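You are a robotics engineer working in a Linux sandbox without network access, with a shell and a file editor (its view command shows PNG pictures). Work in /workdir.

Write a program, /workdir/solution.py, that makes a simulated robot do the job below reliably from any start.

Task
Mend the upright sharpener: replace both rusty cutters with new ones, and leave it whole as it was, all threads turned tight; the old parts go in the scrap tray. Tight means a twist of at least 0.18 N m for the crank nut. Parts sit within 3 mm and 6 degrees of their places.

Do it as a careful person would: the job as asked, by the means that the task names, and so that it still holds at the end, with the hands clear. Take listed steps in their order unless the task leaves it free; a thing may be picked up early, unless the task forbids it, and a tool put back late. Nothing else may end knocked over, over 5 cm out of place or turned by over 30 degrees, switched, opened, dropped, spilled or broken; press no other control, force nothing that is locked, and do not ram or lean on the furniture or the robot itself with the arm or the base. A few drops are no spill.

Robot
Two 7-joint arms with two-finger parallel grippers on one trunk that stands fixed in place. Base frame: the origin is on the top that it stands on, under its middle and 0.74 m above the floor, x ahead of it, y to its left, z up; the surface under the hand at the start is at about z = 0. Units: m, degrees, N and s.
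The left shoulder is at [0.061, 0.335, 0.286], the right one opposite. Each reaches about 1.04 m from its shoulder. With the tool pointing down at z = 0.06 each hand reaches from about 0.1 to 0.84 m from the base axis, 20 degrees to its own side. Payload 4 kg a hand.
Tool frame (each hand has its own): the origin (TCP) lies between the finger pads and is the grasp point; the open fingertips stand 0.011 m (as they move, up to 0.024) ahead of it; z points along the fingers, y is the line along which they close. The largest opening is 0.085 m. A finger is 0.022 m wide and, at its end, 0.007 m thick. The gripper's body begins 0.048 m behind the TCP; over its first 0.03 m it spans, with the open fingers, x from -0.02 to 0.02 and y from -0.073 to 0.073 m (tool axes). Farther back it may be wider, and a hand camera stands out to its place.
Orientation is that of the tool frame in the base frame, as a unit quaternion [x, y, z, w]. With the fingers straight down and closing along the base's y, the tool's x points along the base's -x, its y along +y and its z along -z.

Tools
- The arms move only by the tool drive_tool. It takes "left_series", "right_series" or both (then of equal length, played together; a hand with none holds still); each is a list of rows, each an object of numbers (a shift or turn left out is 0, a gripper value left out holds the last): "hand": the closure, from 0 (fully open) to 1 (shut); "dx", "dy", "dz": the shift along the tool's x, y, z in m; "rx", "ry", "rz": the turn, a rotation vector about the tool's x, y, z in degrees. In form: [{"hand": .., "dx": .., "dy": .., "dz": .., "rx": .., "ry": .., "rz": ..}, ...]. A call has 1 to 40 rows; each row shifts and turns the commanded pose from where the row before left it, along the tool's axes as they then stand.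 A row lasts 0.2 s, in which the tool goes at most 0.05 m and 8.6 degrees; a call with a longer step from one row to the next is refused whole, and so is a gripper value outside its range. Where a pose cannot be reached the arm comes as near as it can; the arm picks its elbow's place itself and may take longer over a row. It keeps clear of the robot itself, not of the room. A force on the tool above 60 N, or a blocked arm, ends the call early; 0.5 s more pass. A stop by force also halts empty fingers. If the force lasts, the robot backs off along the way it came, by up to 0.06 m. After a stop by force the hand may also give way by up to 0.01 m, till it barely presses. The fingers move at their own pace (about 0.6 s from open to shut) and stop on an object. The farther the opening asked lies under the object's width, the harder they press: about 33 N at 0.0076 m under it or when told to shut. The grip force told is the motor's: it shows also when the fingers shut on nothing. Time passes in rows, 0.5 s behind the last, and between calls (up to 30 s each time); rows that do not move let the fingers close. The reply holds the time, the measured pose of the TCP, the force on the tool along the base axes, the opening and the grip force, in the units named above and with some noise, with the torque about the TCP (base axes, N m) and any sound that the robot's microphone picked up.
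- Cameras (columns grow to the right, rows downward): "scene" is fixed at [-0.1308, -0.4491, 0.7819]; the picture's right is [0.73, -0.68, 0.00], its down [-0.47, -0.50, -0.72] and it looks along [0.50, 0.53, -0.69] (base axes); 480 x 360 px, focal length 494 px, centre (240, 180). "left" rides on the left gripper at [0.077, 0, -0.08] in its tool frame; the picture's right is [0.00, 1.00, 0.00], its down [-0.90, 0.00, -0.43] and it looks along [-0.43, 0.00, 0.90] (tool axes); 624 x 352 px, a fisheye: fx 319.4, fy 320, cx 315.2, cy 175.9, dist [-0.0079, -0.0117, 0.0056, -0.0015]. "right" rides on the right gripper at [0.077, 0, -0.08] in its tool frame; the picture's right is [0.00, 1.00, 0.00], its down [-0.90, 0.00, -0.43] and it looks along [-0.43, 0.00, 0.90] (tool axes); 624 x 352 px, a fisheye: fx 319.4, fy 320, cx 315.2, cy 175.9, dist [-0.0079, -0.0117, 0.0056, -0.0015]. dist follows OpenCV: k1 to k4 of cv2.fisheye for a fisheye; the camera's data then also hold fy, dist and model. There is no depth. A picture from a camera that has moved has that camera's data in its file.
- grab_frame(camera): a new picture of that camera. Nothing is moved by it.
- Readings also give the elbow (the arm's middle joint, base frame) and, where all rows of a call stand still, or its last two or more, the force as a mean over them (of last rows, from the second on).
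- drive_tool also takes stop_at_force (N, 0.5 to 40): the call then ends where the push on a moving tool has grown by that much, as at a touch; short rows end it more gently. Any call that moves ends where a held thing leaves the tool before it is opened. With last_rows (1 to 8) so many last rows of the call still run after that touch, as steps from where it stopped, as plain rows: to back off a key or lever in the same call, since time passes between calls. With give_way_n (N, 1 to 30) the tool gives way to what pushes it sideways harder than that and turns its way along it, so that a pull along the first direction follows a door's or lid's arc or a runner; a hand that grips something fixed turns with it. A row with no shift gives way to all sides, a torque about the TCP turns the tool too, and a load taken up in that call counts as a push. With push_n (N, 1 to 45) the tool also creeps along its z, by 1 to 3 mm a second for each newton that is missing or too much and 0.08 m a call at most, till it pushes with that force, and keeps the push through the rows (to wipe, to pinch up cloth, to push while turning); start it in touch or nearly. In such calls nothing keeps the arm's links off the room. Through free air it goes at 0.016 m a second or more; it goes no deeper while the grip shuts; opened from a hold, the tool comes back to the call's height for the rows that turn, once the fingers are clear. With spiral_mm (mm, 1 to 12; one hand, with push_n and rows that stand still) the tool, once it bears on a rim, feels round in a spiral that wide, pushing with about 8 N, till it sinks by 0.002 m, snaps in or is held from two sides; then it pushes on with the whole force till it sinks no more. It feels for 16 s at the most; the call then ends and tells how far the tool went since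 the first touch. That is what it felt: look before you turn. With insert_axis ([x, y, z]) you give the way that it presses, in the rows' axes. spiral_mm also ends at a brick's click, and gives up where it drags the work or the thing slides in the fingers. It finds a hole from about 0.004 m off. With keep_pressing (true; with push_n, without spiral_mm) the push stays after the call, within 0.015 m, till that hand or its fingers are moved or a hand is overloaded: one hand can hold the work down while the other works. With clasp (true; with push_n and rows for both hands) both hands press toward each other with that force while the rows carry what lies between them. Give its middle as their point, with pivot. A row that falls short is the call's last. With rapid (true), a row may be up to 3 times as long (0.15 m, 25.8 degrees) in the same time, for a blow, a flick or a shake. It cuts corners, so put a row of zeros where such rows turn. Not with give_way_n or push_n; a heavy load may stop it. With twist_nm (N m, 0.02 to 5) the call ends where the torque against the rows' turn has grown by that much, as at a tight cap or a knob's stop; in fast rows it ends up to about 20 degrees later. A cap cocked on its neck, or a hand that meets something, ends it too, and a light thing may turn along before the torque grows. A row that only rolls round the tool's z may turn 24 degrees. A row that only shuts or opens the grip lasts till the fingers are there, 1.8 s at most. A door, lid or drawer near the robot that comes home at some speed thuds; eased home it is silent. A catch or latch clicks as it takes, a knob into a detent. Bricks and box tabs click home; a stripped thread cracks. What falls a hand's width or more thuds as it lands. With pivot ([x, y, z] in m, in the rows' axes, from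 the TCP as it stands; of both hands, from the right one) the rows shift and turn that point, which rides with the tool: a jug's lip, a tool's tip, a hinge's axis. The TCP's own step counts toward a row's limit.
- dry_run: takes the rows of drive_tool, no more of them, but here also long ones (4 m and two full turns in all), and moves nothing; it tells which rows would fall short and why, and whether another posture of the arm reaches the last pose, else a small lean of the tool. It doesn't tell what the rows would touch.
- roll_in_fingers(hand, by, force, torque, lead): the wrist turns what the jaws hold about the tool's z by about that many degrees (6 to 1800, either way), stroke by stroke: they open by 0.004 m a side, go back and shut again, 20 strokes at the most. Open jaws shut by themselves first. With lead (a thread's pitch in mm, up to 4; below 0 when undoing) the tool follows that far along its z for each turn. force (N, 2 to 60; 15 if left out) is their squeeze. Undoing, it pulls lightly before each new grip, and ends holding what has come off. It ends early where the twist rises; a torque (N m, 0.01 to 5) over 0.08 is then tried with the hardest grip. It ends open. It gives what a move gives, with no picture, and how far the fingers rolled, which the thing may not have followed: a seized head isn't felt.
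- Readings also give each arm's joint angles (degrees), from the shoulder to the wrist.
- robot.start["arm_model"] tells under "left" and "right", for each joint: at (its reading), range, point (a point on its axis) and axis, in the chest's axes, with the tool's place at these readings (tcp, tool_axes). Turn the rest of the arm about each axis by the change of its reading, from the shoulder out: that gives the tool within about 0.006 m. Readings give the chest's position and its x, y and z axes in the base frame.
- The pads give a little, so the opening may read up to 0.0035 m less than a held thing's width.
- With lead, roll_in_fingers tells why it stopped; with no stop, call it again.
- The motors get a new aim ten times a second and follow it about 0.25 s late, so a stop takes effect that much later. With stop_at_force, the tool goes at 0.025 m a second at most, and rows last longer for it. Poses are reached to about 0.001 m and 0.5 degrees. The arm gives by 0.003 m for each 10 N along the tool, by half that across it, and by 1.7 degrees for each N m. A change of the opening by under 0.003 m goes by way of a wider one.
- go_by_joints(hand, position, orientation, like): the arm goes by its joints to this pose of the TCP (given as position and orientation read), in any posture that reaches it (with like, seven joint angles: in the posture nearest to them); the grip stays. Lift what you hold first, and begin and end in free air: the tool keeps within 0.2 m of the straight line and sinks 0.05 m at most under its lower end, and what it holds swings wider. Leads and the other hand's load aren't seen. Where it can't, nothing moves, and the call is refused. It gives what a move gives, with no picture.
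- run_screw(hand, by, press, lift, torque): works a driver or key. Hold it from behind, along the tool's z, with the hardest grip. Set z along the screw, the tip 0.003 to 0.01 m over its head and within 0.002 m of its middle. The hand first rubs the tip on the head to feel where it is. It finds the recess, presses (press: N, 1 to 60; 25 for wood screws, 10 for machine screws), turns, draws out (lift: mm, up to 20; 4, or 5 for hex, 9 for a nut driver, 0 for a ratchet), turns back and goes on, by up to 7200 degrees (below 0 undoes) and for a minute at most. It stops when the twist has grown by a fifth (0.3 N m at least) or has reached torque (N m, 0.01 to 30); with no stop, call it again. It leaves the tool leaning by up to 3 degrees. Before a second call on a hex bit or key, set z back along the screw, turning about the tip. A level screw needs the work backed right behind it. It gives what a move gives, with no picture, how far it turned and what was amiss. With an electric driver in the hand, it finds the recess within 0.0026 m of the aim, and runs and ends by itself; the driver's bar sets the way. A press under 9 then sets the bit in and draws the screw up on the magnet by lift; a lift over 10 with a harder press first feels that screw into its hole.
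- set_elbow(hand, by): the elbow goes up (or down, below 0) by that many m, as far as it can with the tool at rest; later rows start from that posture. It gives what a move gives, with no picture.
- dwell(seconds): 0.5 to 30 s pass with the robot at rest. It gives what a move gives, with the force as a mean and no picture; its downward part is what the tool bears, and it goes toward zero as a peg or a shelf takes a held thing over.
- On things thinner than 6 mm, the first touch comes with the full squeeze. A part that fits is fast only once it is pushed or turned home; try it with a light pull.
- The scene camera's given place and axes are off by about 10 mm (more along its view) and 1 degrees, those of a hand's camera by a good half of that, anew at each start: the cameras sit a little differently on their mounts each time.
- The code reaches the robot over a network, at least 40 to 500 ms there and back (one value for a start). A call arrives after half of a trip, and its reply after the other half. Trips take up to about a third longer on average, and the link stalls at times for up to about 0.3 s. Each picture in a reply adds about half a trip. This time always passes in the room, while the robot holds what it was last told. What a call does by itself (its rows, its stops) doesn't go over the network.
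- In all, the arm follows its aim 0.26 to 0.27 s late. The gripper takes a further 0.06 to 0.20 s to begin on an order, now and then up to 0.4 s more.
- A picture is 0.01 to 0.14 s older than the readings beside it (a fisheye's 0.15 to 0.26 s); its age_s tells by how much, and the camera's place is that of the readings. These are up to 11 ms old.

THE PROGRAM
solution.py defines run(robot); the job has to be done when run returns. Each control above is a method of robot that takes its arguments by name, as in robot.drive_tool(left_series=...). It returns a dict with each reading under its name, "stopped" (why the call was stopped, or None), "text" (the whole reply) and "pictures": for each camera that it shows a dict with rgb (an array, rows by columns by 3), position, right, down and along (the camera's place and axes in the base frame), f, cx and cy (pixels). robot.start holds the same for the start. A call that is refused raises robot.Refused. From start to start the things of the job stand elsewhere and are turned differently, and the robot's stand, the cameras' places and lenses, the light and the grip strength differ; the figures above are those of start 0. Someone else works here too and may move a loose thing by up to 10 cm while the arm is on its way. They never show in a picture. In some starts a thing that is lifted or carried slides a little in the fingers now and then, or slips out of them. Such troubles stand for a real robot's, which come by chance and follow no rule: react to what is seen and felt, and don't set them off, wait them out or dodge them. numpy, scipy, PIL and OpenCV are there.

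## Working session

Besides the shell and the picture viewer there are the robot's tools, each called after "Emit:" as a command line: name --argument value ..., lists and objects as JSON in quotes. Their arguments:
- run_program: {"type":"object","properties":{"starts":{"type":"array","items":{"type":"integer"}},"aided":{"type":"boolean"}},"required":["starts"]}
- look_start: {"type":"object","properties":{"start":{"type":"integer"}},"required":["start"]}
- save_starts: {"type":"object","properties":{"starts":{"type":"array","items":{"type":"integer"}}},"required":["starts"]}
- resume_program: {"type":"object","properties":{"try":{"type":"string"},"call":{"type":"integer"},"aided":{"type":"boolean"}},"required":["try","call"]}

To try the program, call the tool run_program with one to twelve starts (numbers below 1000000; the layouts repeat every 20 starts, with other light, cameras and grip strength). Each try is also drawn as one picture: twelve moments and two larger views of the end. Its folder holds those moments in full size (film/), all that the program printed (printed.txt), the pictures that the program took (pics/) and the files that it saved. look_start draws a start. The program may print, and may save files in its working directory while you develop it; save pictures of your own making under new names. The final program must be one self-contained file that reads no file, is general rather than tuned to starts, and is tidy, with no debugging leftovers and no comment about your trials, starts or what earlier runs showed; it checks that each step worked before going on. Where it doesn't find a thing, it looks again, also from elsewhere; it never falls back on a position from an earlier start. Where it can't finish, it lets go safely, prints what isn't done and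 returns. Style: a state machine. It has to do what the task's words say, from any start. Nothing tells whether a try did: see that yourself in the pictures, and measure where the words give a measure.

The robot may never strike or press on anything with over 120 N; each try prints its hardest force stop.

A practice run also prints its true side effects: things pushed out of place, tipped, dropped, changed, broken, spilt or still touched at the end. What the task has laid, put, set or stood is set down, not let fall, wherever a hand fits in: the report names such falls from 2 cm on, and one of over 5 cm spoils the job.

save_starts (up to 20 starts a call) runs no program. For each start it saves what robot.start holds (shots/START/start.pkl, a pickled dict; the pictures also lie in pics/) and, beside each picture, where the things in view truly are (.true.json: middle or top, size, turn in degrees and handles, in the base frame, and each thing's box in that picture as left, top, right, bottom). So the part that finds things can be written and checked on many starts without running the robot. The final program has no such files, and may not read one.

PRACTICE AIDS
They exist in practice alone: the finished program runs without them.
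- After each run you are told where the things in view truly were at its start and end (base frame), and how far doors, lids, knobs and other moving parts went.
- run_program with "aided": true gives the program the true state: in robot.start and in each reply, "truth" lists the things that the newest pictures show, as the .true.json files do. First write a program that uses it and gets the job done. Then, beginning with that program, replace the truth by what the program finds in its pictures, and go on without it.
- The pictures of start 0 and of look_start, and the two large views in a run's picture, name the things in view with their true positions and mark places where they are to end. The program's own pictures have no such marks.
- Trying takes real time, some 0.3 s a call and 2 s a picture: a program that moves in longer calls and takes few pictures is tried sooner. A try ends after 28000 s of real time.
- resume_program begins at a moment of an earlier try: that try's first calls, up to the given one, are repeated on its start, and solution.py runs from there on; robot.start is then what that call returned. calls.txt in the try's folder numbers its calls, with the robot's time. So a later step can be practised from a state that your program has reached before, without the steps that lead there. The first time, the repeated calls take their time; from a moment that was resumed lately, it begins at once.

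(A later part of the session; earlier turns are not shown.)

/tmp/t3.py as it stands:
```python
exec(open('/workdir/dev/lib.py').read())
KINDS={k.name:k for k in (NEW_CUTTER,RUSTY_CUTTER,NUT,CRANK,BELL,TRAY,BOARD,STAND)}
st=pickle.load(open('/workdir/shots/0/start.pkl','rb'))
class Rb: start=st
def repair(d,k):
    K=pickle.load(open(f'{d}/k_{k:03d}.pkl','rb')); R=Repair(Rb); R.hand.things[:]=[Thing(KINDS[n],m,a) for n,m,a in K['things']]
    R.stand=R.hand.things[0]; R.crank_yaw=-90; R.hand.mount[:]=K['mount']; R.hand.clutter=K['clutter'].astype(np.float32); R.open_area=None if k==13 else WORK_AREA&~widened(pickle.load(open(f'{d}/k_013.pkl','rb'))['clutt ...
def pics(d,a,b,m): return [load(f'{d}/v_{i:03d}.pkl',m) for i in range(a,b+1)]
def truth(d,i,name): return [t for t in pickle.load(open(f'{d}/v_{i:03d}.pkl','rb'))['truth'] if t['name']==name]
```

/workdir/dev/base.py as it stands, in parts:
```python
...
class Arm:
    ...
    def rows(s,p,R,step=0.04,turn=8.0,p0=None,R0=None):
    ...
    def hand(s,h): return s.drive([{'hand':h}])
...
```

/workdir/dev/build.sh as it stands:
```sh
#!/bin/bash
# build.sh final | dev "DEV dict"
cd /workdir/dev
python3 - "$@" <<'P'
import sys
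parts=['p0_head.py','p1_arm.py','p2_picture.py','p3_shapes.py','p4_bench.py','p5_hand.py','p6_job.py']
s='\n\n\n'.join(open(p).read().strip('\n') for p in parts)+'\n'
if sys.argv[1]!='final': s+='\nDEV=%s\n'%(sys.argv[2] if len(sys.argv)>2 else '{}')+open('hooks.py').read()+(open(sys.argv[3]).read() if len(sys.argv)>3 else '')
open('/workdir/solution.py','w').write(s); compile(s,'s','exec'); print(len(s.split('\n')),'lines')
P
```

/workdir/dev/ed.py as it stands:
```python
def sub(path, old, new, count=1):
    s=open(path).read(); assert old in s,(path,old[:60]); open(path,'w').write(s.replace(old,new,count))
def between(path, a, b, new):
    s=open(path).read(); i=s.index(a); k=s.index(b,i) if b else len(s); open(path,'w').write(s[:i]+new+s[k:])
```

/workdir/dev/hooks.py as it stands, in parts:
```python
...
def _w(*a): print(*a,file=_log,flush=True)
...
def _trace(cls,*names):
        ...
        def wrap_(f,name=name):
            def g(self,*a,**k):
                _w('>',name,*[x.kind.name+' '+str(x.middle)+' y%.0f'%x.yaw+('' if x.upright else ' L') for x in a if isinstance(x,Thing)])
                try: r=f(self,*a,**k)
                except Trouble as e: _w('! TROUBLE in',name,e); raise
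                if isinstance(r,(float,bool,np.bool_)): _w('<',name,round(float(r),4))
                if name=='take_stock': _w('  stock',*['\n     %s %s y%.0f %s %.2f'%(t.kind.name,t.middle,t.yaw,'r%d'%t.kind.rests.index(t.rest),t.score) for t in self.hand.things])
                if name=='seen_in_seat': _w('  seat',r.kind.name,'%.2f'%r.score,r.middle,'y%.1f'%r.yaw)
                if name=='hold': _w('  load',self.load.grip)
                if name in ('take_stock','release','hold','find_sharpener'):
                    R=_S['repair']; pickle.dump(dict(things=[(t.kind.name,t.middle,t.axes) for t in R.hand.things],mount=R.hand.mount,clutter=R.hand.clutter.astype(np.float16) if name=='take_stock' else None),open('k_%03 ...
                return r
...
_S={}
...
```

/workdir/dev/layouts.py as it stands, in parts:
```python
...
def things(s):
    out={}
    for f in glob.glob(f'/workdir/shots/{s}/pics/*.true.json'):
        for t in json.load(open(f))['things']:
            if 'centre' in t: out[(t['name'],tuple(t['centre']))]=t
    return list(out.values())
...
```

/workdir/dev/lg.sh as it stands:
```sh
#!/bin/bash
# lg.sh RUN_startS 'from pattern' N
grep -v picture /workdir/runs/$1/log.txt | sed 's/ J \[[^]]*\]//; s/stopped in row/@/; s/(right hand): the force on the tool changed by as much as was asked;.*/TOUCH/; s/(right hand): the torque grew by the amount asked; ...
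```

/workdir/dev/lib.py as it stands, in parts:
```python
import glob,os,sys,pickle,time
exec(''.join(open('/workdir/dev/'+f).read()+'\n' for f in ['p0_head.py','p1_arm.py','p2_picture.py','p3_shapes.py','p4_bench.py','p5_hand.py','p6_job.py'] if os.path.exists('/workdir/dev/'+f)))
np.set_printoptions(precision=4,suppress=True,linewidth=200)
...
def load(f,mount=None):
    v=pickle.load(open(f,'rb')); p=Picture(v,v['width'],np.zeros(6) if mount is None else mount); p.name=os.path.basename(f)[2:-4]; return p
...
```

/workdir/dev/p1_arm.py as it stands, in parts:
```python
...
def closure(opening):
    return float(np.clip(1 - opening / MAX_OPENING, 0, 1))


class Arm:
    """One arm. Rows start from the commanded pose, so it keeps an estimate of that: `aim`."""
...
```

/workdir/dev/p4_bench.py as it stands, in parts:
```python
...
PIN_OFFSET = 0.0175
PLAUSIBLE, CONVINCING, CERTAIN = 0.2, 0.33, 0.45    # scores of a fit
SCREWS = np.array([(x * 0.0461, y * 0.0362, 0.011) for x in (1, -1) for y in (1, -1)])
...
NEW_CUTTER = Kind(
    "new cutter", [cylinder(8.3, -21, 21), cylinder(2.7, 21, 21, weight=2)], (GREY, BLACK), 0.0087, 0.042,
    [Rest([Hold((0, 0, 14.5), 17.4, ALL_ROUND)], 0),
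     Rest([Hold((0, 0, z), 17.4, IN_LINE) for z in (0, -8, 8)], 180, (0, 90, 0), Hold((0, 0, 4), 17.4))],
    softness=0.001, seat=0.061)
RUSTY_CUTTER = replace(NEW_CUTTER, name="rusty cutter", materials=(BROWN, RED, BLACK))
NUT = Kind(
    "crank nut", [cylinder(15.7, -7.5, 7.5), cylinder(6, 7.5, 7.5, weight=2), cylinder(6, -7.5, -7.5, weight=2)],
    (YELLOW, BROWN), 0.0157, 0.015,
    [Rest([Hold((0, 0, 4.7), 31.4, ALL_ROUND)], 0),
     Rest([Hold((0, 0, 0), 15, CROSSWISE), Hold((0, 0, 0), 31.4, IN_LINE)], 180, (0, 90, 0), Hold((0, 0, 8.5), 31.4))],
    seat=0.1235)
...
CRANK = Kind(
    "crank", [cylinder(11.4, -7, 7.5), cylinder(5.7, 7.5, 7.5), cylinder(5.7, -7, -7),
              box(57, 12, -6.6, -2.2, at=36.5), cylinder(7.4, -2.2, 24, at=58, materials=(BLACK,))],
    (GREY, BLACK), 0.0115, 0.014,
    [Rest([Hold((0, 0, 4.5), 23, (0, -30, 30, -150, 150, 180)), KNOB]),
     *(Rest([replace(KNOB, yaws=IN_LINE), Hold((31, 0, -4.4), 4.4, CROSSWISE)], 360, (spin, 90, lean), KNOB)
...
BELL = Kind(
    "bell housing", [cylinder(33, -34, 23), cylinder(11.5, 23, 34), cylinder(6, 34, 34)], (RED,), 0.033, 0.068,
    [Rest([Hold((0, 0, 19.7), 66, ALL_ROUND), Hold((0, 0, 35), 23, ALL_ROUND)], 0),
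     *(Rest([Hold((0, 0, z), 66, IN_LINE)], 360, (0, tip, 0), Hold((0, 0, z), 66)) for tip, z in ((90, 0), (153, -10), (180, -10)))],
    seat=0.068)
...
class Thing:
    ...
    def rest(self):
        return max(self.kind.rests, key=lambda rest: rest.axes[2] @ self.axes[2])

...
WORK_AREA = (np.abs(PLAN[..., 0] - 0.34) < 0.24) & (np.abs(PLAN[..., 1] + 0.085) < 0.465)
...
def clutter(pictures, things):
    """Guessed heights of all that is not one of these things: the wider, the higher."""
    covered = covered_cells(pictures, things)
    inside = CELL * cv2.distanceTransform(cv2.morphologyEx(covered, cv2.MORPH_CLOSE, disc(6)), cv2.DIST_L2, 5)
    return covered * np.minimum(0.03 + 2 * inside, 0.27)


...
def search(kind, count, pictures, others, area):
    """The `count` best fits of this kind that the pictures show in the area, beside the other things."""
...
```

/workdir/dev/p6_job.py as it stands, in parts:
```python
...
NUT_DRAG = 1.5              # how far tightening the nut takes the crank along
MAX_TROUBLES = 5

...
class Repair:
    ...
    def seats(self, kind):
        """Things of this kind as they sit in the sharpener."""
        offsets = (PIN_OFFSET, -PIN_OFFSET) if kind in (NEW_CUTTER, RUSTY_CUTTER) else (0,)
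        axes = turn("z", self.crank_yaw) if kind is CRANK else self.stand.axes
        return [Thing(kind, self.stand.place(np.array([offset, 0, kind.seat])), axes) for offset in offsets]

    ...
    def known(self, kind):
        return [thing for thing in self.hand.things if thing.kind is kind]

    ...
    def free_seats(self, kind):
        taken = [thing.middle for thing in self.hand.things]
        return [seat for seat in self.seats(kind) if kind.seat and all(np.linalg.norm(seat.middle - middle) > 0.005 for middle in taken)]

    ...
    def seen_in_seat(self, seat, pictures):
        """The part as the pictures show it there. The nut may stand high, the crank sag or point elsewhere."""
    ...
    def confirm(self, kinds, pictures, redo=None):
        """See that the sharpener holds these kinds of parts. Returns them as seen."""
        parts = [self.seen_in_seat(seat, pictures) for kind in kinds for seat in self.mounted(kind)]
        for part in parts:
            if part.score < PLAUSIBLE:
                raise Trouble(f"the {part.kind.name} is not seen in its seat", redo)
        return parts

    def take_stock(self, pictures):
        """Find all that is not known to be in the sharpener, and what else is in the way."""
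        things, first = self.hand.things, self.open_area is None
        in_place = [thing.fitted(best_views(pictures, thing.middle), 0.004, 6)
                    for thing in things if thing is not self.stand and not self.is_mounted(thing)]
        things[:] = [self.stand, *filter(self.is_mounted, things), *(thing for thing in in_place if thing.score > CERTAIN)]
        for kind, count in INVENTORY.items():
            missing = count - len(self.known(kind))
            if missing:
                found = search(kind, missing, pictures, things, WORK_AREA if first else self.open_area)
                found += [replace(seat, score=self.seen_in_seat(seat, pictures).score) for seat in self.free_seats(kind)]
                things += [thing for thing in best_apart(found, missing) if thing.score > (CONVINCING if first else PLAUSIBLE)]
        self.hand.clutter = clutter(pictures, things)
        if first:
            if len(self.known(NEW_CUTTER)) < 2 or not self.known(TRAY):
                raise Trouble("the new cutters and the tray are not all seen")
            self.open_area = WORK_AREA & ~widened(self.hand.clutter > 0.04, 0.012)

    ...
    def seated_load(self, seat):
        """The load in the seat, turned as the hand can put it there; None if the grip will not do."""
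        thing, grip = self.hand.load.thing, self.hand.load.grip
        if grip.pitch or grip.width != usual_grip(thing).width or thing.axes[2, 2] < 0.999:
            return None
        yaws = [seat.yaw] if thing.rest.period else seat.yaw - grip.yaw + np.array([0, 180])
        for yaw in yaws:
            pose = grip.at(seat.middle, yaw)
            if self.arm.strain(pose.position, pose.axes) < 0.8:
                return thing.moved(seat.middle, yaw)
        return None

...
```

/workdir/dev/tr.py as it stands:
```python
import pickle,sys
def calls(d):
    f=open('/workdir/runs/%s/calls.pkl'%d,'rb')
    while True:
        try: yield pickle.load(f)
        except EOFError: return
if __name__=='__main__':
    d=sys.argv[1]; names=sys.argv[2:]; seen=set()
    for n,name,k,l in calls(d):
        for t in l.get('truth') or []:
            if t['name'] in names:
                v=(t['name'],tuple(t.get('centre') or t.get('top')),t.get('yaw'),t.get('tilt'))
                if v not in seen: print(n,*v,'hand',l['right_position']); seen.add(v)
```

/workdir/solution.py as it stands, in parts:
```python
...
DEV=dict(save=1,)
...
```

View /workdir/runs/020_start4/film.png

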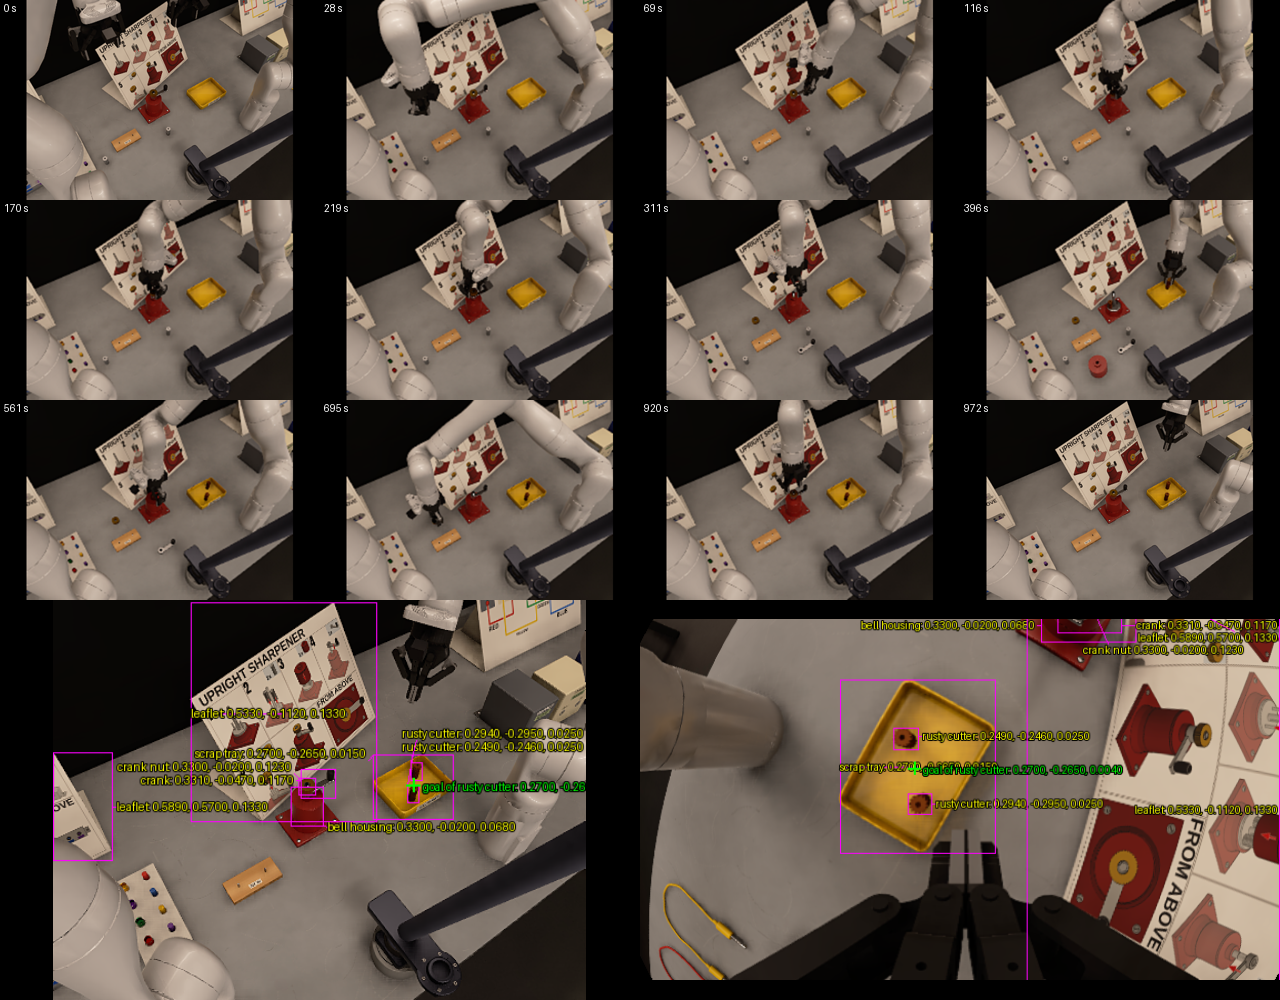

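```bash
cd /workdir/dev && cat > /tmp/p.py <<'E'
exec(open('/workdir/dev/ed.py').read())
sub('p6_job.py','''        yaws = [seat.yaw] if thing.rest.period else seat.yaw - grip.yaw + np.array([0, 180])
        for yaw in yaws:
''','''        hand_square = seat.yaw - grip.yaw + np.array([0, 180])
        for yaw in {CRANK: [seat.yaw], BELL: [seat.yaw, *hand_square]}.get(thing.kind, hand_square):
''')
E
python3 /tmp/p.py; cat > /tmp/t10.py <<'E'
exec(open('/tmp/t3.py').read())
import re
for d in sys.argv[1:]:
    d='/workdir/runs/'+d; R=repair(d,13); L=open(d+'/log.txt').read().split('\n')
    starts=[]
    for i,l in enumerate(L):
        if l.startswith('> views_of'):
            starts.append(next(int(x.split()[-1]) for x in L[i:] if ' picture ' in x))
    for a in starts:
        P=pics(d,a,a+4,R.hand.mount)
        print(d[-7:],a,' '.join('%s %s'%(k.name,['%.2f'%R.seen_in_seat(s,P).score for s in R.seats(k)]) for k in (RUSTY_CUTTER,NEW_CUTTER,BELL,CRANK,NUT)).replace("'",""))
E
python3 /tmp/t10.py 020_start4 020_start5; ./lg.sh 020_start4 '> swing_crank' 14 190
```

```text
_start4 9 rusty cutter [0.02, 0.01] new cutter [0.01, 0.00] bell housing [0.09] crank [0.32] crank nut [0.41]
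_start4 17 rusty cutter [0.49, 0.51] new cutter [0.07, 0.07] bell housing [0.03] crank [0.00] crank nut [0.01]
_start4 30 rusty cutter [0.00, 0.05] new cutter [0.47, 0.49] bell housing [0.02] crank [0.00] crank nut [0.00]
_start4 39 rusty cutter [0.02, 0.04] new cutter [0.03, 0.01] bell housing [0.15] crank [0.37] crank nut [0.00]
_start4 44 rusty cutter [0.02, 0.04] new cutter [0.04, 0.01] bell housing [0.15] crank [0.29] crank nut [0.00]
_start4 51 rusty cutter [0.02, 0.02] new cutter [0.02, 0.00] bell housing [0.09] crank [0.27] crank nut [0.39]
_start5 9 rusty cutter [0.02, 0.01] new cutter [0.01, 0.00] bell housing [0.11] crank [0.34] crank nut [0.44]
_start5 17 rusty cutter [0.44, 0.51] new cutter [0.09, 0.05] bell housing [0.03] crank [0.01] crank nut [0.01]
_start5 30 rusty cutter [0.03, 0.05] new cutter [0.44, 0.45] bell housing [0.03] crank [0.01] crank nut [0.00]
_start5 39 rusty cutter [0.03, 0.03] new cutter [0.03, 0.01] bell housing [0.16] crank [0.38] crank nut [0.03]
_start5 46 rusty cutter [0.02, 0.01] new cutter [0.02, 0.00] bell housing [0.11] crank [0.37] crank nut [0.45]
> swing_crank crank [ 0.3298 -0.0202  0.109 ] y-92
  #273 [646]  7r  [0.3288, -0.0784, 0.1687] y-92.3 p0.2 F [-0.7, 0.1, -0.2] Tz 0.03 w 0.032  
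  #274 [648]  1r {'saf': 4.0} [0.3275, -0.0799, 0.1362] y-92.3 p0.2 F [-0.5, -0.6, 0.7] Tz -0.02 w 0.032  
  #275 [650]  1r  [0.328, -0.0791, 0.1362] y-92.3 p0.2 F [0.1, 2.1, -0.5] Tz -0.03 w 0.0159  
  #276 [651]  3r {'saf': 8.0} [0.3317, -0.079, 0.1378] y-88.1 p-0.1 F [0.6, 0.0, 0.0] Tz -0.09 w 0.0159  
  #277 [652]  1r  [0.3324, -0.0781, 0.138] y-88.1 p-0.1 F [-0.2, 0.2, 0.8] Tz -0.01 w 0.0317  
  #278 [655]  1r {'saf': 6.0} [0.3342, -0.0771, 0.1799] y-88.1 p-0.1 F [0.2, 0.4, -0.4] Tz 0.03 w 0.0317  
> views_of
  #279 [658]  10r  [0.3296, -0.019, 0.1737] y-20.8 p0.1 F [0.2, 0.3, 0.4] Tz 0.01 w 0.0454  
  #280 [659]  1r  [0.3297, -0.0191, 0.1737] y-21.0 p0.1 F [0.2, 0.0, 0.0] Tz -0.01 w 0.0454  
  #282 [662]  11r  [0.3296, -0.0215, 0.1747] y-101.0 p-0.4 F [0.2, 0.8, 0.7] Tz 0.02 w 0.0454  
  #283 [663]  1r  [0.3297, -0.0215, 0.1747] y-100.9 p-0.4 F [0.6, 0.6, 0.3] Tz -0.03 w 0.0454  
  #285 [667]  11r  [0.3303, -0.0199, 0.1737] y-180.8 p-0.3 F [-0.4, -0.5, -0.5] Tz -0.01 w 0.0454  
  #286 [668]  1r  [0.3303, -0.02, 0.1735] y-180.7 p-0.2 F [0.2, -0.2, 0.1] Tz 0.0 w 0.0454  
```

```bash
cd /workdir/dev && cat > /tmp/p.py <<'E'
exec(open('/workdir/dev/ed.py').read())
sub('p4_bench.py',"PLAUSIBLE, CONVINCING, CERTAIN = 0.2, 0.33, 0.45    # scores of a fit","SEATED, PLAUSIBLE, CONVINCING, CERTAIN = 0.14, 0.2, 0.33, 0.45  # scores of a fit; a seat leaves less room for chance")
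sub('p6_job.py',"            if part.score < PLAUSIBLE:","            if part.score < SEATED:")
between('p6_job.py',"            missing = count - len(self.known(kind))","        self.hand.clutter = clutter(","""            for seat in self.free_seats(kind):
                if len(self.known(kind)) < count and self.seen_in_seat(seat, pictures).score > SEATED:
                    things.append(seat)
            missing = count - len(self.known(kind))
            if missing:
                found = search(kind, missing, pictures, things, WORK_AREA if first else self.open_area)
                things += [thing for thing in found if thing.score > (CONVINCING if first else PLAUSIBLE)]
""")
sub('p6_job.py',"MAX_TROUBLES = 5","MAX_TROUBLES = 10")
sub('hooks.py',"""                _w('>',name,*[""","""                if name!='seen_in_seat': _w('>',name,*[""")
E
python3 /tmp/p.py; cat > drops.py <<'E'

# practice drops: let go of the load in mid-travel
MAX_TROUBLES=DEV.get('troubles',7)
_drive=Arm.drive
_D=dict(rng=None,carry=0,last=None)
def _dd(self,rows,**o):
    R=_S['repair']; load=R.hand.load
    if _D['rng'] is None:
        _D['rng']=np.random.default_rng(int(1e4*abs(self.robot.start['right_position'][0]))+DEV.get('seed',0))
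        _D['which']=set(_D['rng'].choice(DEV.get('among',11),DEV.get('drops',3),replace=False)); _w('drops at carries',_D['which'])
    if load and not o and len(rows)>=4 and max(abs(r.get('dx',0))+abs(r.get('dy',0)) for r in rows)>0.004 and _D['last'] is not load.thing:
        _D['last']=load.thing; _D['carry']+=1
        if _D['carry']-1 in _D['which']:
            i=int(_D['rng'].integers(0,len(rows)-2)); rows=list(rows); rows[i]=dict(rows[i],hand=closure(load.grip.width+0.012))
            _w('PRACTICE DROP',load.name,'row',i,'of',len(rows)); _drive(self,rows); return _drive(self,[{'hand':1.0}])
    return _drive(self,rows,**o)
Arm.drive=_dd
E
./build.sh dev "dict(save=1,drops=3)" drops.py
```

```text
1645 lines
```

Emit:
run_program --starts '[11,13,18,19]' --aided true

```text
start 11: the program ran to its end; ended at 1097 s after 510 calls; force stops 0; side effects: none; picture: runs/021_start11/film.png
truly, at the start (base frame, m): new cutter middle [0.27, 0.119, 0.021], turned -34.0 degrees; new cutter middle [0.346, 0.085, 0.021], turned -71.0 degrees; bell housing middle [0.28, -0.07, 0.068], turned -90.0 degrees; crank middle [0.28, -0.097, 0.118], turned -90.0 degrees; crank nut middle [0.28, -0.07, 0.123], turned -90.0 degrees; scrap tray top [0.22, -0.315, 0.004], turned -90.0 degrees; leaflet middle [0.511, 0.029, 0.133], turned -84.0 degrees; scrap tray middle [0.22, -0.315, 0.015], turned -90.0 degrees; eraser plug middle [0.339, 0.273, 0.019], turned -90.0 degrees
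truly, at the end (base frame, m): new cutter middle [0.28, -0.087, 0.061], turned -109.0 degrees; new cutter middle [0.39, 0.137, 0.009], turned -163.0 degrees; bell housing middle [0.409, -0.289, 0.034], turned -88.0 degrees; crank middle [0.38, -0.146, 0.01], turned -63.0 degrees; crank nut middle [0.166, -0.018, 0.008], turned 78.0 degrees; rusty cutter middle [0.244, -0.271, 0.025], turned -149.0 degrees; rusty cutter middle [0.245, -0.349, 0.013], turned 74.0 degrees; scrap tray top [0.22, -0.315, 0.004], turned -90.0 degrees; leaflet middle [0.513, 0.03, 0.133], turned -83.0 degrees; scrap tray middle [0.22, -0.315, 0.015], turned -90.0 degrees; leaflet middle [0.539, 0.52, 0.133], turned -90.0 degrees; cutter board middle [0.22, 0.1, 0.012], turned -90.0 degrees; jumbo pencil middle [0.339, 0.74, 0.077], turned -40.0 degrees; jumbo pencil middle [0.297, 0.74, 0.077], turned -90.0 degrees; jumbo pencil middle [0.255, 0.74, 0.077], turned 10.0 degrees; jumbo pencil block middle [0.255, 0.74, 0.016], turned -90.0 degrees
Trouble while taking off the crank nut: the crank nut slipped from the fingers
Trouble while taking off the crank: the crank slipped from the fingers
Trouble while putting the rusty cutters in the scrap tray: the rusty cutter slipped from the fingers
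Trouble while putting the rusty cutters in the scrap tray: the rusty cutter slipped from the fingers
Trouble while putting the rusty cutters in the scrap tray: the hand has no way to the rusty cutter
Trouble while fitting the new cutters: the new cutter slipped from the fingers
Trouble while fitting the new cutters: the ends of the lying cutter cannot be told apart
Trouble while fitting the new cutters: the ends of the lying cutter cannot be told apart
Not done: fitting the new cutters; fitting the bell housing; fitting the crank; fitting and tightening the crank nut; the last check
clock 1097 real 1724 calls 510 troubles 8

start 13: the program ran to its end; ended at 682 s after 316 calls; force stops 0; side effects: us cutter is still touched; picture: runs/021_start13/film.png
truly, at the start (base frame, m): new cutter middle [0.193, 0.155, 0.021], turned -136.0 degrees; new cutter middle [0.309, 0.266, 0.021], turned 154.0 degrees; bell housing middle [0.33, -0.02, 0.068], turned -90.0 degrees; crank middle [0.33, -0.047, 0.118], turned -90.0 degrees; crank nut middle [0.33, -0.02, 0.123], turned -90.0 degrees; scrap tray top [0.27, -0.265, 0.004], turned -90.0 degrees; leaflet middle [0.561, -0.004, 0.133], turned -75.0 degrees; eraser plug middle [0.389, 0.323, 0.019], turned -90.0 degrees; eraser plug middle [0.347, 0.323, 0.019], turned -90.0 degrees; cutter board middle [0.27, 0.15, 0.012], turned -90.0 degrees; eraser plug middle [0.305, 0.323, 0.019], turned -90.0 degrees; ferrule middle [0.389, 0.367, 0.017], turned -90.0 degrees; ferrule middle [0.347, 0.367, 0.017], turned -90.0 degrees; scrap tray middle [0.27, -0.265, 0.015], turned -90.0 degrees; eraser plug middle [0.263, 0.323, 0.019], turned -90.0 degrees; tip board middle [0.305, 0.345, 0.006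], turned -90.0 degrees
truly, at the end (base frame, m): new cutter middle [0.218, 0.084, 0.195], turned -95.0 degrees; new cutter middle [0.33, -0.038, 0.061], turned -42.0 degrees; bell housing middle [0.457, -0.323, 0.034], turned -90.0 degrees; crank middle [0.395, -0.207, 0.016], turned -90.0 degrees; crank nut middle [0.204, 0.023, 0.008], turned -5.0 degrees; rusty cutter middle [0.255, -0.254, 0.025], turned 180.0 degrees; rusty cutter middle [0.294, -0.302, 0.025], turned -45.0 degrees; scrap tray top [0.27, -0.265, 0.004], turned -90.0 degrees; cutter board middle [0.27, 0.15, 0.012], turned -90.0 degrees; eraser plug middle [0.221, 0.323, 0.019], turned -90.0 degrees; eraser plug middle [0.263, 0.323, 0.019], turned -90.0 degrees; eraser plug middle [0.305, 0.323, 0.019], turned -90.0 degrees; leaflet middle [0.589, 0.57, 0.133], turned -90.0 degrees; eraser plug middle [0.347, 0.323, 0.019], turned -90.0 degrees; ferrule middle [0.221, 0.367, 0.017], turned -90.0 degrees; tip board middle [0.305, 0.345, 0.006], turned -90.0 degrees
Trouble while taking off the crank nut: the crank nut slipped from the fingers
Trouble while fitting the new cutters: the new cutter slipped from the fingers
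Trouble while fitting the new cutters: there is no room for the new cutter
Trouble while looking again: there is no room for the new cutter
Trouble while looking again: there is no room for the new cutter
Trouble while looking again: there is no room for the new cutter
Trouble while looking again: there is no room for the new cutter
Trouble while looking again: there is no room for the new cutter
The hand is not clear: there is no room for the new cutter
Not done: fitting the new cutters; fitting the bell housing; fitting the crank; fitting and tightening the crank nut; the last check
clock 682 real 1063 calls 316 troubles 8

start 18: the program ran to its end; ended at 1299 s after 570 calls; force stops 0; side effects: us bell was dropped, not set down; us crank was dropped, not set down; picture: runs/021_start18/film.png
truly, at the start (base frame, m): new cutter middle [0.315, 0.008, 0.021], turned -28.0 degrees; new cutter middle [0.184, -0.055, 0.021], turned -13.0 degrees; bell housing middle [0.28, -0.12, 0.068], turned -90.0 degrees; crank middle [0.28, -0.147, 0.118], turned -90.0 degrees; crank nut middle [0.28, -0.12, 0.123], turned -90.0 degrees; scrap tray top [0.22, -0.365, 0.004], turned -90.0 degrees; leaflet middle [0.497, -0.165, 0.133], turned -81.0 degrees; eraser plug middle [0.339, 0.223, 0.019], turned -90.0 degrees; eraser plug middle [0.297, 0.223, 0.019], turned -90.0 degrees; cutter board middle [0.22, 0.05, 0.012], turned -90.0 degrees; ferrule middle [0.339, 0.267, 0.017], turned -90.0 degrees; scrap tray middle [0.22, -0.365, 0.015], turned -90.0 degrees
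truly, at the end (base frame, m): new cutter middle [0.28, -0.102, 0.061], turned -88.0 degrees; new cutter middle [0.28, -0.137, 0.061], turned -89.0 degrees; bell housing middle [0.28, -0.12, 0.068], turned 37.0 degrees; crank middle [0.28, -0.147, 0.117], turned -90.0 degrees; crank nut middle [0.28, -0.12, 0.123], turned 80.0 degrees; rusty cutter middle [0.246, -0.322, 0.025], turned -180.0 degrees; rusty cutter middle [0.246, -0.392, 0.025], turned 0.0 degrees; scrap tray top [0.22, -0.365, 0.004], turned -90.0 degrees; leaflet middle [0.497, -0.165, 0.133], turned -81.0 degrees; scrap tray middle [0.22, -0.365, 0.015], turned -90.0 degrees; leaflet middle [0.539, 0.47, 0.133], turned -90.0 degrees; cutter board middle [0.22, 0.05, 0.012], turned -90.0 degrees
Trouble while taking off the crank: the crank slipped from the fingers
Trouble while fitting the bell housing: the bell housing slipped from the fingers
Trouble while fitting the bell housing: the bell housing slipped from the fingers
The sharpener is mended.
clock 1299 real 1878 calls 570 troubles 3

start 19: the program ran to its end; ended at 1110 s after 535 calls; force stops 0; side effects: none; picture: runs/021_start19/film.png
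truly, at the start (base frame, m): new cutter middle [0.175, 0.223, 0.021], turned 38.0 degrees; new cutter middle [0.411, 0.134, 0.021], turned 54.0 degrees; bell housing middle [0.33, 0.03, 0.068], turned -90.0 degrees; crank middle [0.33, 0.003, 0.118], turned -90.0 degrees; crank nut middle [0.33, 0.03, 0.123], turned -90.0 degrees; scrap tray top [0.27, -0.215, 0.004], turned -90.0 degrees; eraser plug middle [0.389, 0.373, 0.019], turned -90.0 degrees; cutter board middle [0.27, 0.2, 0.012], turned -90.0 degrees; eraser plug middle [0.347, 0.373, 0.019], turned -90.0 degrees; leaflet middle [0.594, -0.027, 0.133], turned -84.0 degrees; eraser plug middle [0.305, 0.373, 0.019], turned -90.0 degrees; ferrule middle [0.389, 0.417, 0.017], turned -90.0 degrees; ferrule middle [0.347, 0.417, 0.017], turned -90.0 degrees; eraser plug middle [0.263, 0.373, 0.019], turned -90.0 degrees; tip board middle [0.305, 0.395, 0.006], turned -90.0 degrees; ferrule middle [0.305, 0.417, 0.017], turned -90.0 degrees
truly, at the end (base frame, m): new cutter middle [0.33, 0.013, 0.061], turned 52.0 degrees; new cutter middle [0.484, 0.224, 0.009], turned -44.0 degrees; bell housing middle [0.699, -0.334, 0.032], turned -149.0 degrees; crank middle [0.227, -0.001, 0.016], turned -91.0 degrees; crank nut middle [0.204, 0.072, 0.008], turned 76.0 degrees; rusty cutter middle [0.247, -0.237, 0.013], turned 105.0 degrees; rusty cutter middle [0.295, -0.194, 0.025], turned -45.0 degrees; scrap tray top [0.27, -0.215, 0.004], turned -90.0 degrees; scrap tray middle [0.27, -0.215, 0.015], turned -90.0 degrees; cutter board middle [0.27, 0.2, 0.012], turned -90.0 degrees; leaflet middle [0.589, 0.62, 0.133], turned -90.0 degrees; ferrule middle [0.389, 0.417, 0.017], turned -90.0 degrees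; ferrule middle [0.347, 0.417, 0.017], turned -90.0 degrees; jumbo pencil middle [0.389, 0.84, 0.077], turned -40.0 degrees; jumbo pencil middle [0.347, 0.84, 0.077], turned -90.0 degrees; ferrule middle [0.305, 0.417, 0.017], turned -90.0 degrees
Trouble while taking off the bell housing: the bell housing slipped from the fingers
Trouble while putting the rusty cutters in the scrap tray: the rusty cutter slipped from the fingers
Trouble while putting the rusty cutters in the scrap tray: the rusty cutter slipped from the fingers
Trouble while fitting the new cutters: the new cutter slipped from the fingers
Trouble while fitting the new cutters: the fingers did not close on the new cutter
Trouble while fitting the new cutters: the fingers did not close on the new cutter
Trouble while fitting the new cutters: the hand has no way to the new cutter
Trouble while fitting the new cutters: the new cutter is not seen where it was
Not done: fitting the new cutters; fitting the bell housing; fitting the crank; fitting and tightening the crank nut; the last check
clock 1110 real 1743 calls 535 troubles 8
```

```bash
cd /workdir/dev && cat > ev.sh <<'E'
#!/bin/bash
# ev.sh RUN_startS : main events
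grep -E "^drops|PRACTICE|TROUBLE in (hold|grasp|pick|close_in|set_down|touch|release|mount|unmount|scrap|roll_over|park|let_go|confirm|fetch|unscrew|swing|start_thr|run_down|tighten|inspect)|leant|thud|crack|^     .* r[1-9]|^> (roll_over|pick|set_down|unmount)|slant" /workdir/runs/$1/log.txt | awk '!/TROUBLE/{t=0} /TROUBLE/{if(t++)next} {print}' | sed 's/ J \[[^]]*\]//; s/  */ /g' | cut -c1-${2:-150}
E
chmod +x ev.sh; ./ev.sh 021_start11
```

```text
drops at carries {np.int64(0), np.int64(1), np.int64(3)}
> set_down crank nut [ 0.156 -0.012 0.0075] y-90
PRACTICE DROP crank nut row 10 of 13
 #92 [257] 13r [0.155, -0.0128, 0.1742] y-89.9 p-0.3 F [0.7, -0.5, -0.4] Tz 0.02 w 0.0433 heard: thud
! TROUBLE in set_down the crank nut slipped from the fingers
> unmount crank [ 0.2797 -0.0695 0.109 ] y-90
> set_down crank [ 0.384 -0.252 0.007] y-90
PRACTICE DROP crank row 3 of 7
! TROUBLE in set_down the crank slipped from the fingers
 crank [ 0.3603 -0.1252 0.0114] y26 r2 0.34
> unmount bell housing [ 0.2797 -0.0695 0.068 ] y-90
> set_down bell housing [ 0.408 -0.288 0.034] y-90
> unmount rusty cutter [ 0.2797 -0.087 0.061 ] y-90
PRACTICE DROP rusty cutter row 3 of 22
! TROUBLE in scrap the rusty cutter slipped from the fingers
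 crank [ 0.3604 -0.1256 0.0114] y26 r2 0.35 
 rusty cutter [ 0.213 -0.1207 0.0083] y78 r1 0.70
> unmount rusty cutter [ 0.2797 -0.052 0.061 ] y-90
! TROUBLE in unmount the rusty cutter slipped from the fingers
 rusty cutter [ 0.2129 -0.1208 0.0083] y78 r1 0.69 
 crank [ 0.3603 -0.1253 0.0114] y26 r2 0.36 
> pick rusty cutter [ 0.2129 -0.1208 0.0083] y78 L
! TROUBLE in pick the hand has no way to the rusty cutter
 rusty cutter [ 0.213 -0.1208 0.0083] y78 r1 0.70 
 crank [ 0.3603 -0.1254 0.0114] y26 r2 0.34
> unmount rusty cutter [ 0.2797 -0.052 0.061 ] y-90
> set_down rusty cutter [ 0.2454 -0.2712 0.025 ] y-150
> pick rusty cutter [ 0.213 -0.1208 0.0083] y78 L
> set_down rusty cutter [ 0.2451 -0.3497 0.0123] y-15 L
> pick new cutter [0.2704 0.12 0.021 ] y0
> pick new cutter [0.3468 0.086 0.021 ] y0
 #410 [890] 9r [0.2801, -0.0522, 0.1978] y-90.3 p0.1 F [-0.3, -0.8, -0.8] Tz -0.02 w 0.0 stopped in row 9 (right hand): the held thing left the tool; 
! TROUBLE in mount the new cutter slipped from the fingers
 rusty cutter [ 0.2451 -0.349 0.0123] y-15 r1 0.59 
 crank [ 0.3601 -0.1254 0.0114] y26 r2 0.35 
 new cutter [ 0.3649 -0.1328 0.0083] y117 r1 0.46
> roll_over new cutter [ 0.3649 -0.1328 0.0083] y117 L
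 slant -1 0.07
 slant 1 -0.03
! TROUBLE in roll_over the ends of the lying cutter cannot be told apart
 rusty cutter [ 0.2454 -0.3495 0.0123] y-16 r1 0.58 
 new cutter [ 0.3654 -0.133 0.0083] y117 r1 0.46 
 crank [ 0.36 -0.1254 0.0118] y27 r2 0.32
> roll_over new cutter [ 0.3654 -0.133 0.0083] y117 L
 slant -1 0.1
 slant 1 0.04
! TROUBLE in roll_over the ends of the lying cutter cannot be told apart
```

```bash
cd /workdir/dev && grep -n -B9 "TROUBLE in unmount" /workdir/runs/021_start11/log.txt | grep -v picture | sed 's/ J \[[^]]*\]//; s/  */ /g' | cut -c1-330 | head -12; grep -B9 "TROUBLE in mount" /workdir/runs/021_start11/log.txt | grep -v picture | sed 's/ J \[[^]]*\]//; s/  */ /g' | cut -c1-330; python3 tr.py 021_start11 "new cutter" crank leaflet | cut -c1-130 | tail -32
```

```text
384-> scrap_cutters
385-> unmount rusty cutter [ 0.2797 -0.052 0.061 ] y-90
386- #259 [582] 8r [0.2793, -0.0474, 0.1733] y-90.1 p-21.9 F [0.1, -0.3, -0.6] Tz 0.01 w 0.0343 
387-> grasp rusty cutter [ 0.2797 -0.052 0.061 ] y-90
388- #260 [586] 3r {'stop_at_force': 4.0} [0.2788, -0.0471, 0.0875] y-90.1 p-21.8 F [-0.2, -0.4, -0.3] Tz -0.03 w 0.0343 
389- #261 [587] 1r [0.2794, -0.047, 0.0878] y-90.1 p-21.8 F [2.5, 0.5, 0.5] Tz 0.02 w 0.017 
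390-> hold rusty cutter [ 0.2797 -0.052 0.061 ] y-90
391- load Grip(position=array([-0.005 , -0. , 0.0268]), yaw=7.105427357601002e-14, pitch=-22.0, width=0.0174)
392- #262 [590] 3r {'stop_at_force': 15.0} [0.2793, -0.0452, 0.1382] y-89.9 p-21.8 F [0.1, 0.6, 0.0] Tz -0.02 w 0.0001 stopped in row 2 (right hand): the held thing left the tool; the commanded pose is now the measured one 
393:! TROUBLE in unmount the rusty cutter slipped from the fingers
> grasp new cutter [0.3468 0.0847 0.021 ] y0
 #405 [881] 1r {'stop_at_force': 6.0} [0.3462, 0.0843, 0.0897] y-30.0 p0.2 F [-0.4, 0.1, -0.3] Tz 0.02 w 0.0339 
 #406 [883] 1r {'stop_at_force': 4.0} [0.3481, 0.0859, 0.0489] y-30.0 p0.1 F [0.2, -0.7, -0.9] Tz -0.01 w 0.0339 
 #407 [884] 1r [0.3481, 0.0859, 0.0487] y-30.0 p0.1 F [0.2, 0.4, 0.0] Tz 0.02 w 0.0178 
> hold new cutter [0.3468 0.0847 0.021 ] y0
 load Grip(position=array([ 0.0005, -0.0003, 0.0277]), yaw=-30, pitch=0, width=0.0174)
 #408 [886] 1r {'stop_at_force': 15.0} [0.3473, 0.0864, 0.0697] y-30.0 p0.2 F [0.5, -0.4, -0.1] Tz 0.01 w 0.0178 
 #409 [887] 4r [0.3474, 0.0848, 0.1983] y-30.0 p-0.4 F [0.0, -0.4, -0.8] Tz 0.01 w 0.0178 
 #410 [890] 9r [0.2801, -0.0522, 0.1978] y-90.3 p0.1 F [-0.3, -0.8, -0.8] Tz -0.02 w 0.0 stopped in row 9 (right hand): the held thing left the tool; the commanded pose is now the measured one heard: thud
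! TROUBLE in mount the new cutter slipped from the fingers
--
 fit new cutter 0.46 [ 0.3601 -0.126 0.0083] y118.4 shift [-3.1 4.8] err [ 80.1 -39. ] -109.0 0
 #458 [987] 1r {'stop_at_force': 6.0} [0.3601, -0.1258, 0.0661] y-241.8 p0.1 F [-0.7, 0.2, 0.1] Tz -0.01 w 0.0341 
 #459 [988] 1r [0.3599, -0.1258, 0.0659] y-241.8 p0.1 F [-0.6, -0.4, 0.1] Tz -0.01 w 0.0341 
 fit new cutter 0.50 [ 0.3617 -0.128 0.0083] y117.9 shift [ 1.6 -2. ] err [ 81.7 -41. ] -109.0 0
 slant -1 0.07
 slant 1 -0.03
! TROUBLE in roll_over the ends of the lying cutter cannot be told apart
! TROUBLE in fetch the ends of the lying cutter cannot be told apart
! TROUBLE in mount the ends of the lying cutter cannot be told apart
--
 fit new cutter 0.47 [ 0.361 -0.1269 0.0083] y117.7 shift [-1.7 3. ] err [ 81. -39.9] -109.0 0
 #507 [1090] 1r {'stop_at_force': 6.0} [0.3611, -0.1261, 0.0665] y-242.5 p0.0 F [1.6, 0.2, 0.9] Tz 0.03 w 0.0349 
 #508 [1091] 1r [0.3611, -0.1262, 0.0662] y-242.4 p-0.1 F [0.8, -0.1, 0.1] Tz -0.04 w 0.0349 
 fit new cutter 0.49 [ 0.3617 -0.1284 0.0083] y118.9 shift [ 0.6 -1.5] err [ 81.6 -41.4] -109.0 0
 slant -1 0.1
 slant 1 0.04
! TROUBLE in roll_over the ends of the lying cutter cannot be told apart
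! TROUBLE in fetch the ends of the lying cutter cannot be told apart
! TROUBLE in mount the ends of the lying cutter cannot be told apart
1 new cutter (0.27, 0.119, 0.021) -34.0 0 hand [0.3637, -0.2816, 0.3287]
1 new cutter (0.346, 0.085, 0.021) -71.0 0 hand [0.3637, -0.2816, 0.3287]
1 crank (0.28, -0.097, 0.118) -90.0 0 hand [0.3637, -0.2816, 0.3287]
1 leaflet (0.539, 0.52, 0.133) -90.0 0 hand [0.3637, -0.2816, 0.3287]
1 leaflet (0.511, 0.029, 0.133) -84.0 0 hand [0.3637, -0.2816, 0.3287]
50 crank (0.28, -0.097, 0.117) -90.0 1 hand [0.2802, -0.0698, 0.143]
138 crank (0.279, -0.099, 0.151) -90.0 1 hand [0.2786, -0.069, 0.1613]
139 crank (0.279, -0.099, 0.164) -90.0 1 hand [0.2782, -0.069, 0.1737]
140 crank (0.38, -0.146, 0.01) -63.0 90 hand [0.3864, -0.2501, 0.1732]
140 leaflet (0.513, 0.03, 0.133) -83.0 0 hand [0.3864, -0.2501, 0.1732]
390 new cutter (0.272, 0.12, 0.041) -34.0 0 hand [0.2714, 0.1196, 0.0693]
391 new cutter (0.272, 0.12, 0.17) -34.0 1 hand [0.2715, 0.1202, 0.1985]
392 new cutter (0.28, -0.086, 0.171) -109.0 1 hand [0.2794, -0.0853, 0.1996]
393 new cutter (0.279, -0.085, 0.105) -109.0 1 hand [0.2785, -0.0849, 0.1336]
394 new cutter (0.279, -0.084, 0.102) -109.0 1 hand [0.2785, -0.0846, 0.1305]
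395 new cutter (0.28, -0.087, 0.061) -109.0 0 hand [0.2801, -0.0872, 0.0894]
407 new cutter (0.347, 0.086, 0.021) -70.0 1 hand [0.3481, 0.0859, 0.0487]
408 new cutter (0.346, 0.087, 0.042) -69.0 1 hand [0.3473, 0.0864, 0.0697]
409 new cutter (0.347, 0.085, 0.17) -69.0 1 hand [0.3474, 0.0848, 0.1983]
410 new cutter (0.39, 0.137, 0.009) -163.0 89 hand [0.2801, -0.0522, 0.1978]
```

```bash
cd /workdir/dev && ./ev.sh 021_start13; ./ev.sh 021_start18; ./ev.sh 021_start19
```

```text
drops at carries {np.int64(0), np.int64(8), np.int64(6)}
> set_down crank nut [0.204 0.024 0.0075] y-90
PRACTICE DROP crank nut row 0 of 13
! TROUBLE in set_down the crank nut slipped from the fingers
> set_down crank nut [0.204 0.024 0.0075] y-90
> unmount crank [ 0.3297 -0.0206 0.109 ] y-90
> set_down crank [ 0.396 -0.18 0.007] y-90
> unmount bell housing [ 0.3297 -0.0206 0.068 ] y-90
> set_down bell housing [ 0.456 -0.324 0.034] y-90
> unmount rusty cutter [ 0.3297 -0.0381 0.061 ] y-90
> set_down rusty cutter [ 0.2947 -0.3019 0.025 ] y-45
> unmount rusty cutter [ 0.3297 -0.0031 0.061 ] y-90
> set_down rusty cutter [ 0.2547 -0.2538 0.025 ] y-180
> pick new cutter [0.1932 0.1545 0.021 ] y0
PRACTICE DROP new cutter row 3 of 11
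 #241 [539] 11r [0.3303, -0.0401, 0.197] y-90.2 p0.2 F [-0.6, -0.4, 0.5] Tz 0.04 w 0.0292 heard: thud
! TROUBLE in mount the new cutter slipped from the fingers
 new cutter [0.2193 0.0832 0.0083] y-4 r1 0.57
> pick new cutter [0.3094 0.2657 0.021 ] y0
> roll_over new cutter [0.2193 0.0832 0.0083] y-4 L
 slant -1 -0.02
 slant 1 0.34
! TROUBLE in park there is no room for the new cutter
drops at carries {np.int64(8), np.int64(1), np.int64(7)}
> set_down crank nut [0.396 0.12 0.0075] y-110
> unmount crank [ 0.2803 -0.12 0.109 ] y-90
> set_down crank [0.12 0.084 0.007] y-90
PRACTICE DROP crank row 4 of 8
! TROUBLE in set_down the crank slipped from the fingers
 crank [0.1499 0.1649 0.0114] y-39 r2 0.32
> unmount bell housing [ 0.2803 -0.12 0.068 ] y-90
> set_down bell housing [ 0.372 -0.48 0.034] y-110
> unmount rusty cutter [ 0.2802 -0.1375 0.061 ] y-90
> set_down rusty cutter [ 0.2454 -0.3929 0.025 ] y-0
> unmount rusty cutter [ 0.2803 -0.1025 0.061 ] y-90
> set_down rusty cutter [ 0.2459 -0.3226 0.025 ] y-180
> pick new cutter [ 0.1843 -0.055 0.021 ] y0
> pick new cutter [0.3161 0.0084 0.021 ] y0
> pick bell housing [ 0.3732 -0.48 0.034 ] y-110
PRACTICE DROP bell housing row 0 of 11
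 #270 [618] 11r [0.2773, -0.1209, 0.2109] y-90.2 p0.2 F [-0.1, 0.1, -0.3] Tz 0.0 w 0.0778 heard: thud
! TROUBLE in mount the bell housing slipped from the fingers
 crank [0.1497 0.165 0.0114] y-39 r2 0.36
> pick bell housing [ 0.3621 -0.4629 0.034 ] y0
PRACTICE DROP bell housing row 29 of 35
! TROUBLE in mount the bell housing slipped from the fingers
 crank [0.1499 0.1652 0.0114] y-39 r2 0.30
> pick bell housing [ 0.3751 -0.4176 0.034 ] y0
> roll_over crank [0.1499 0.1652 0.0114] y-39 L
> set_down crank [0.516 0.132 0.0114] y-170 L
> roll_over crank [0.5172 0.1316 0.0114] y-169 L
> set_down crank [0.324 0.084 0.007] y-90
> pick crank [0.324 0.084 0.007] y-90
> pick crank nut [0.3975 0.1197 0.0075] y-110
drops at carries {np.int64(2), np.int64(4), np.int64(5)}
> set_down crank nut [0.204 0.072 0.0075] y-90
> unmount crank [0.3296 0.0296 0.109 ] y-90
> set_down crank [ 0.204 -0.024 0.007] y-90
> unmount bell housing [0.3296 0.0296 0.068 ] y-90
> set_down bell housing [ 0.408 -0.108 0.034] y-90
PRACTICE DROP bell housing row 1 of 5
 #120 [315] 5r [0.409, -0.1099, 0.2082] y-89.6 p-0.2 F [-0.3, 0.6, 0.2] Tz 0.0 w 0.0778 heard: thud
! TROUBLE in set_down the bell housing slipped from the fingers
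 bell housing [0.3348 0.0099 0.0188] y-15 r2 0.24
> unmount rusty cutter [0.3296 0.0121 0.061 ] y-90
> set_down rusty cutter [ 0.2943 -0.1954 0.025 ] y-45
> unmount rusty cutter [0.3296 0.0471 0.061 ] y-90
PRACTICE DROP rusty cutter row 5 of 13
! TROUBLE in scrap the rusty cutter slipped from the fingers
 bell housing [0.3205 0.0118 0.0199] y-148 r2 0.20 
> pick rusty cutter [ 0.2928 -0.0945 0.021 ] y0
PRACTICE DROP rusty cutter row 1 of 4
! TROUBLE in scrap the rusty cutter slipped from the fingers
 rusty cutter [ 0.314 -0.0795 0.0083] y13 r1 0.68
> pick rusty cutter [ 0.314 -0.0795 0.0083] y13 L
> set_down rusty cutter [ 0.2465 -0.2354 0.0123] y15 L
> pick new cutter [0.1749 0.2234 0.021 ] y0
> pick new cutter [0.4115 0.1337 0.021 ] y0
! TROUBLE in mount the new cutter slipped from the fingers
 rusty cutter [ 0.2474 -0.2379 0.0123] y14 r1 0.68 
 bell housing [0.3426 0.0128 0.0099] y-36 r2 0.24 
 new cutter [ 0.206 -0.034 0.0083] y86 r1 0.38
> roll_over new cutter [ 0.206 -0.034 0.0083] y86 L
 slant -1 0.06
 slant 1 -0.1
! TROUBLE in grasp the fingers did not close on the new cutter
 rusty cutter [ 0.2475 -0.2376 0.0123] y13 r1 0.62 
 new cutter [ 0.2077 -0.0341 0.0083] y85 r1 0.41
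> roll_over new cutter [ 0.2077 -0.0341 0.0083] y85 L
 slant -1 -0.06
 slant 1 -0.33
! TROUBLE in grasp the fingers did not close on the new cutter
 rusty cutter [ 0.2477 -0.2378 0.0123] y14 r1 0.65 
 bell housing [0.3431 0.0085 0.0056] y-88 r1 0.31 
 new cutter [0.4924 0.2325 0.0083] y46 r1 0.39
> roll_over new cutter [0.4924 0.2325 0.0083] y46 L
! TROUBLE in roll_over the hand has no way to the new cutter
 rusty cutter [ 0.2475 -0.2378 0.0123] y13 r1 0.68 
 new cutter [ 0.2105 -0.0345 0.0083] y81 r1 0.42
> roll_over new cutter [ 0.2105 -0.0345 0.0083] y81 L
! TROUBLE in close_in the new cutter is not seen where it was
```

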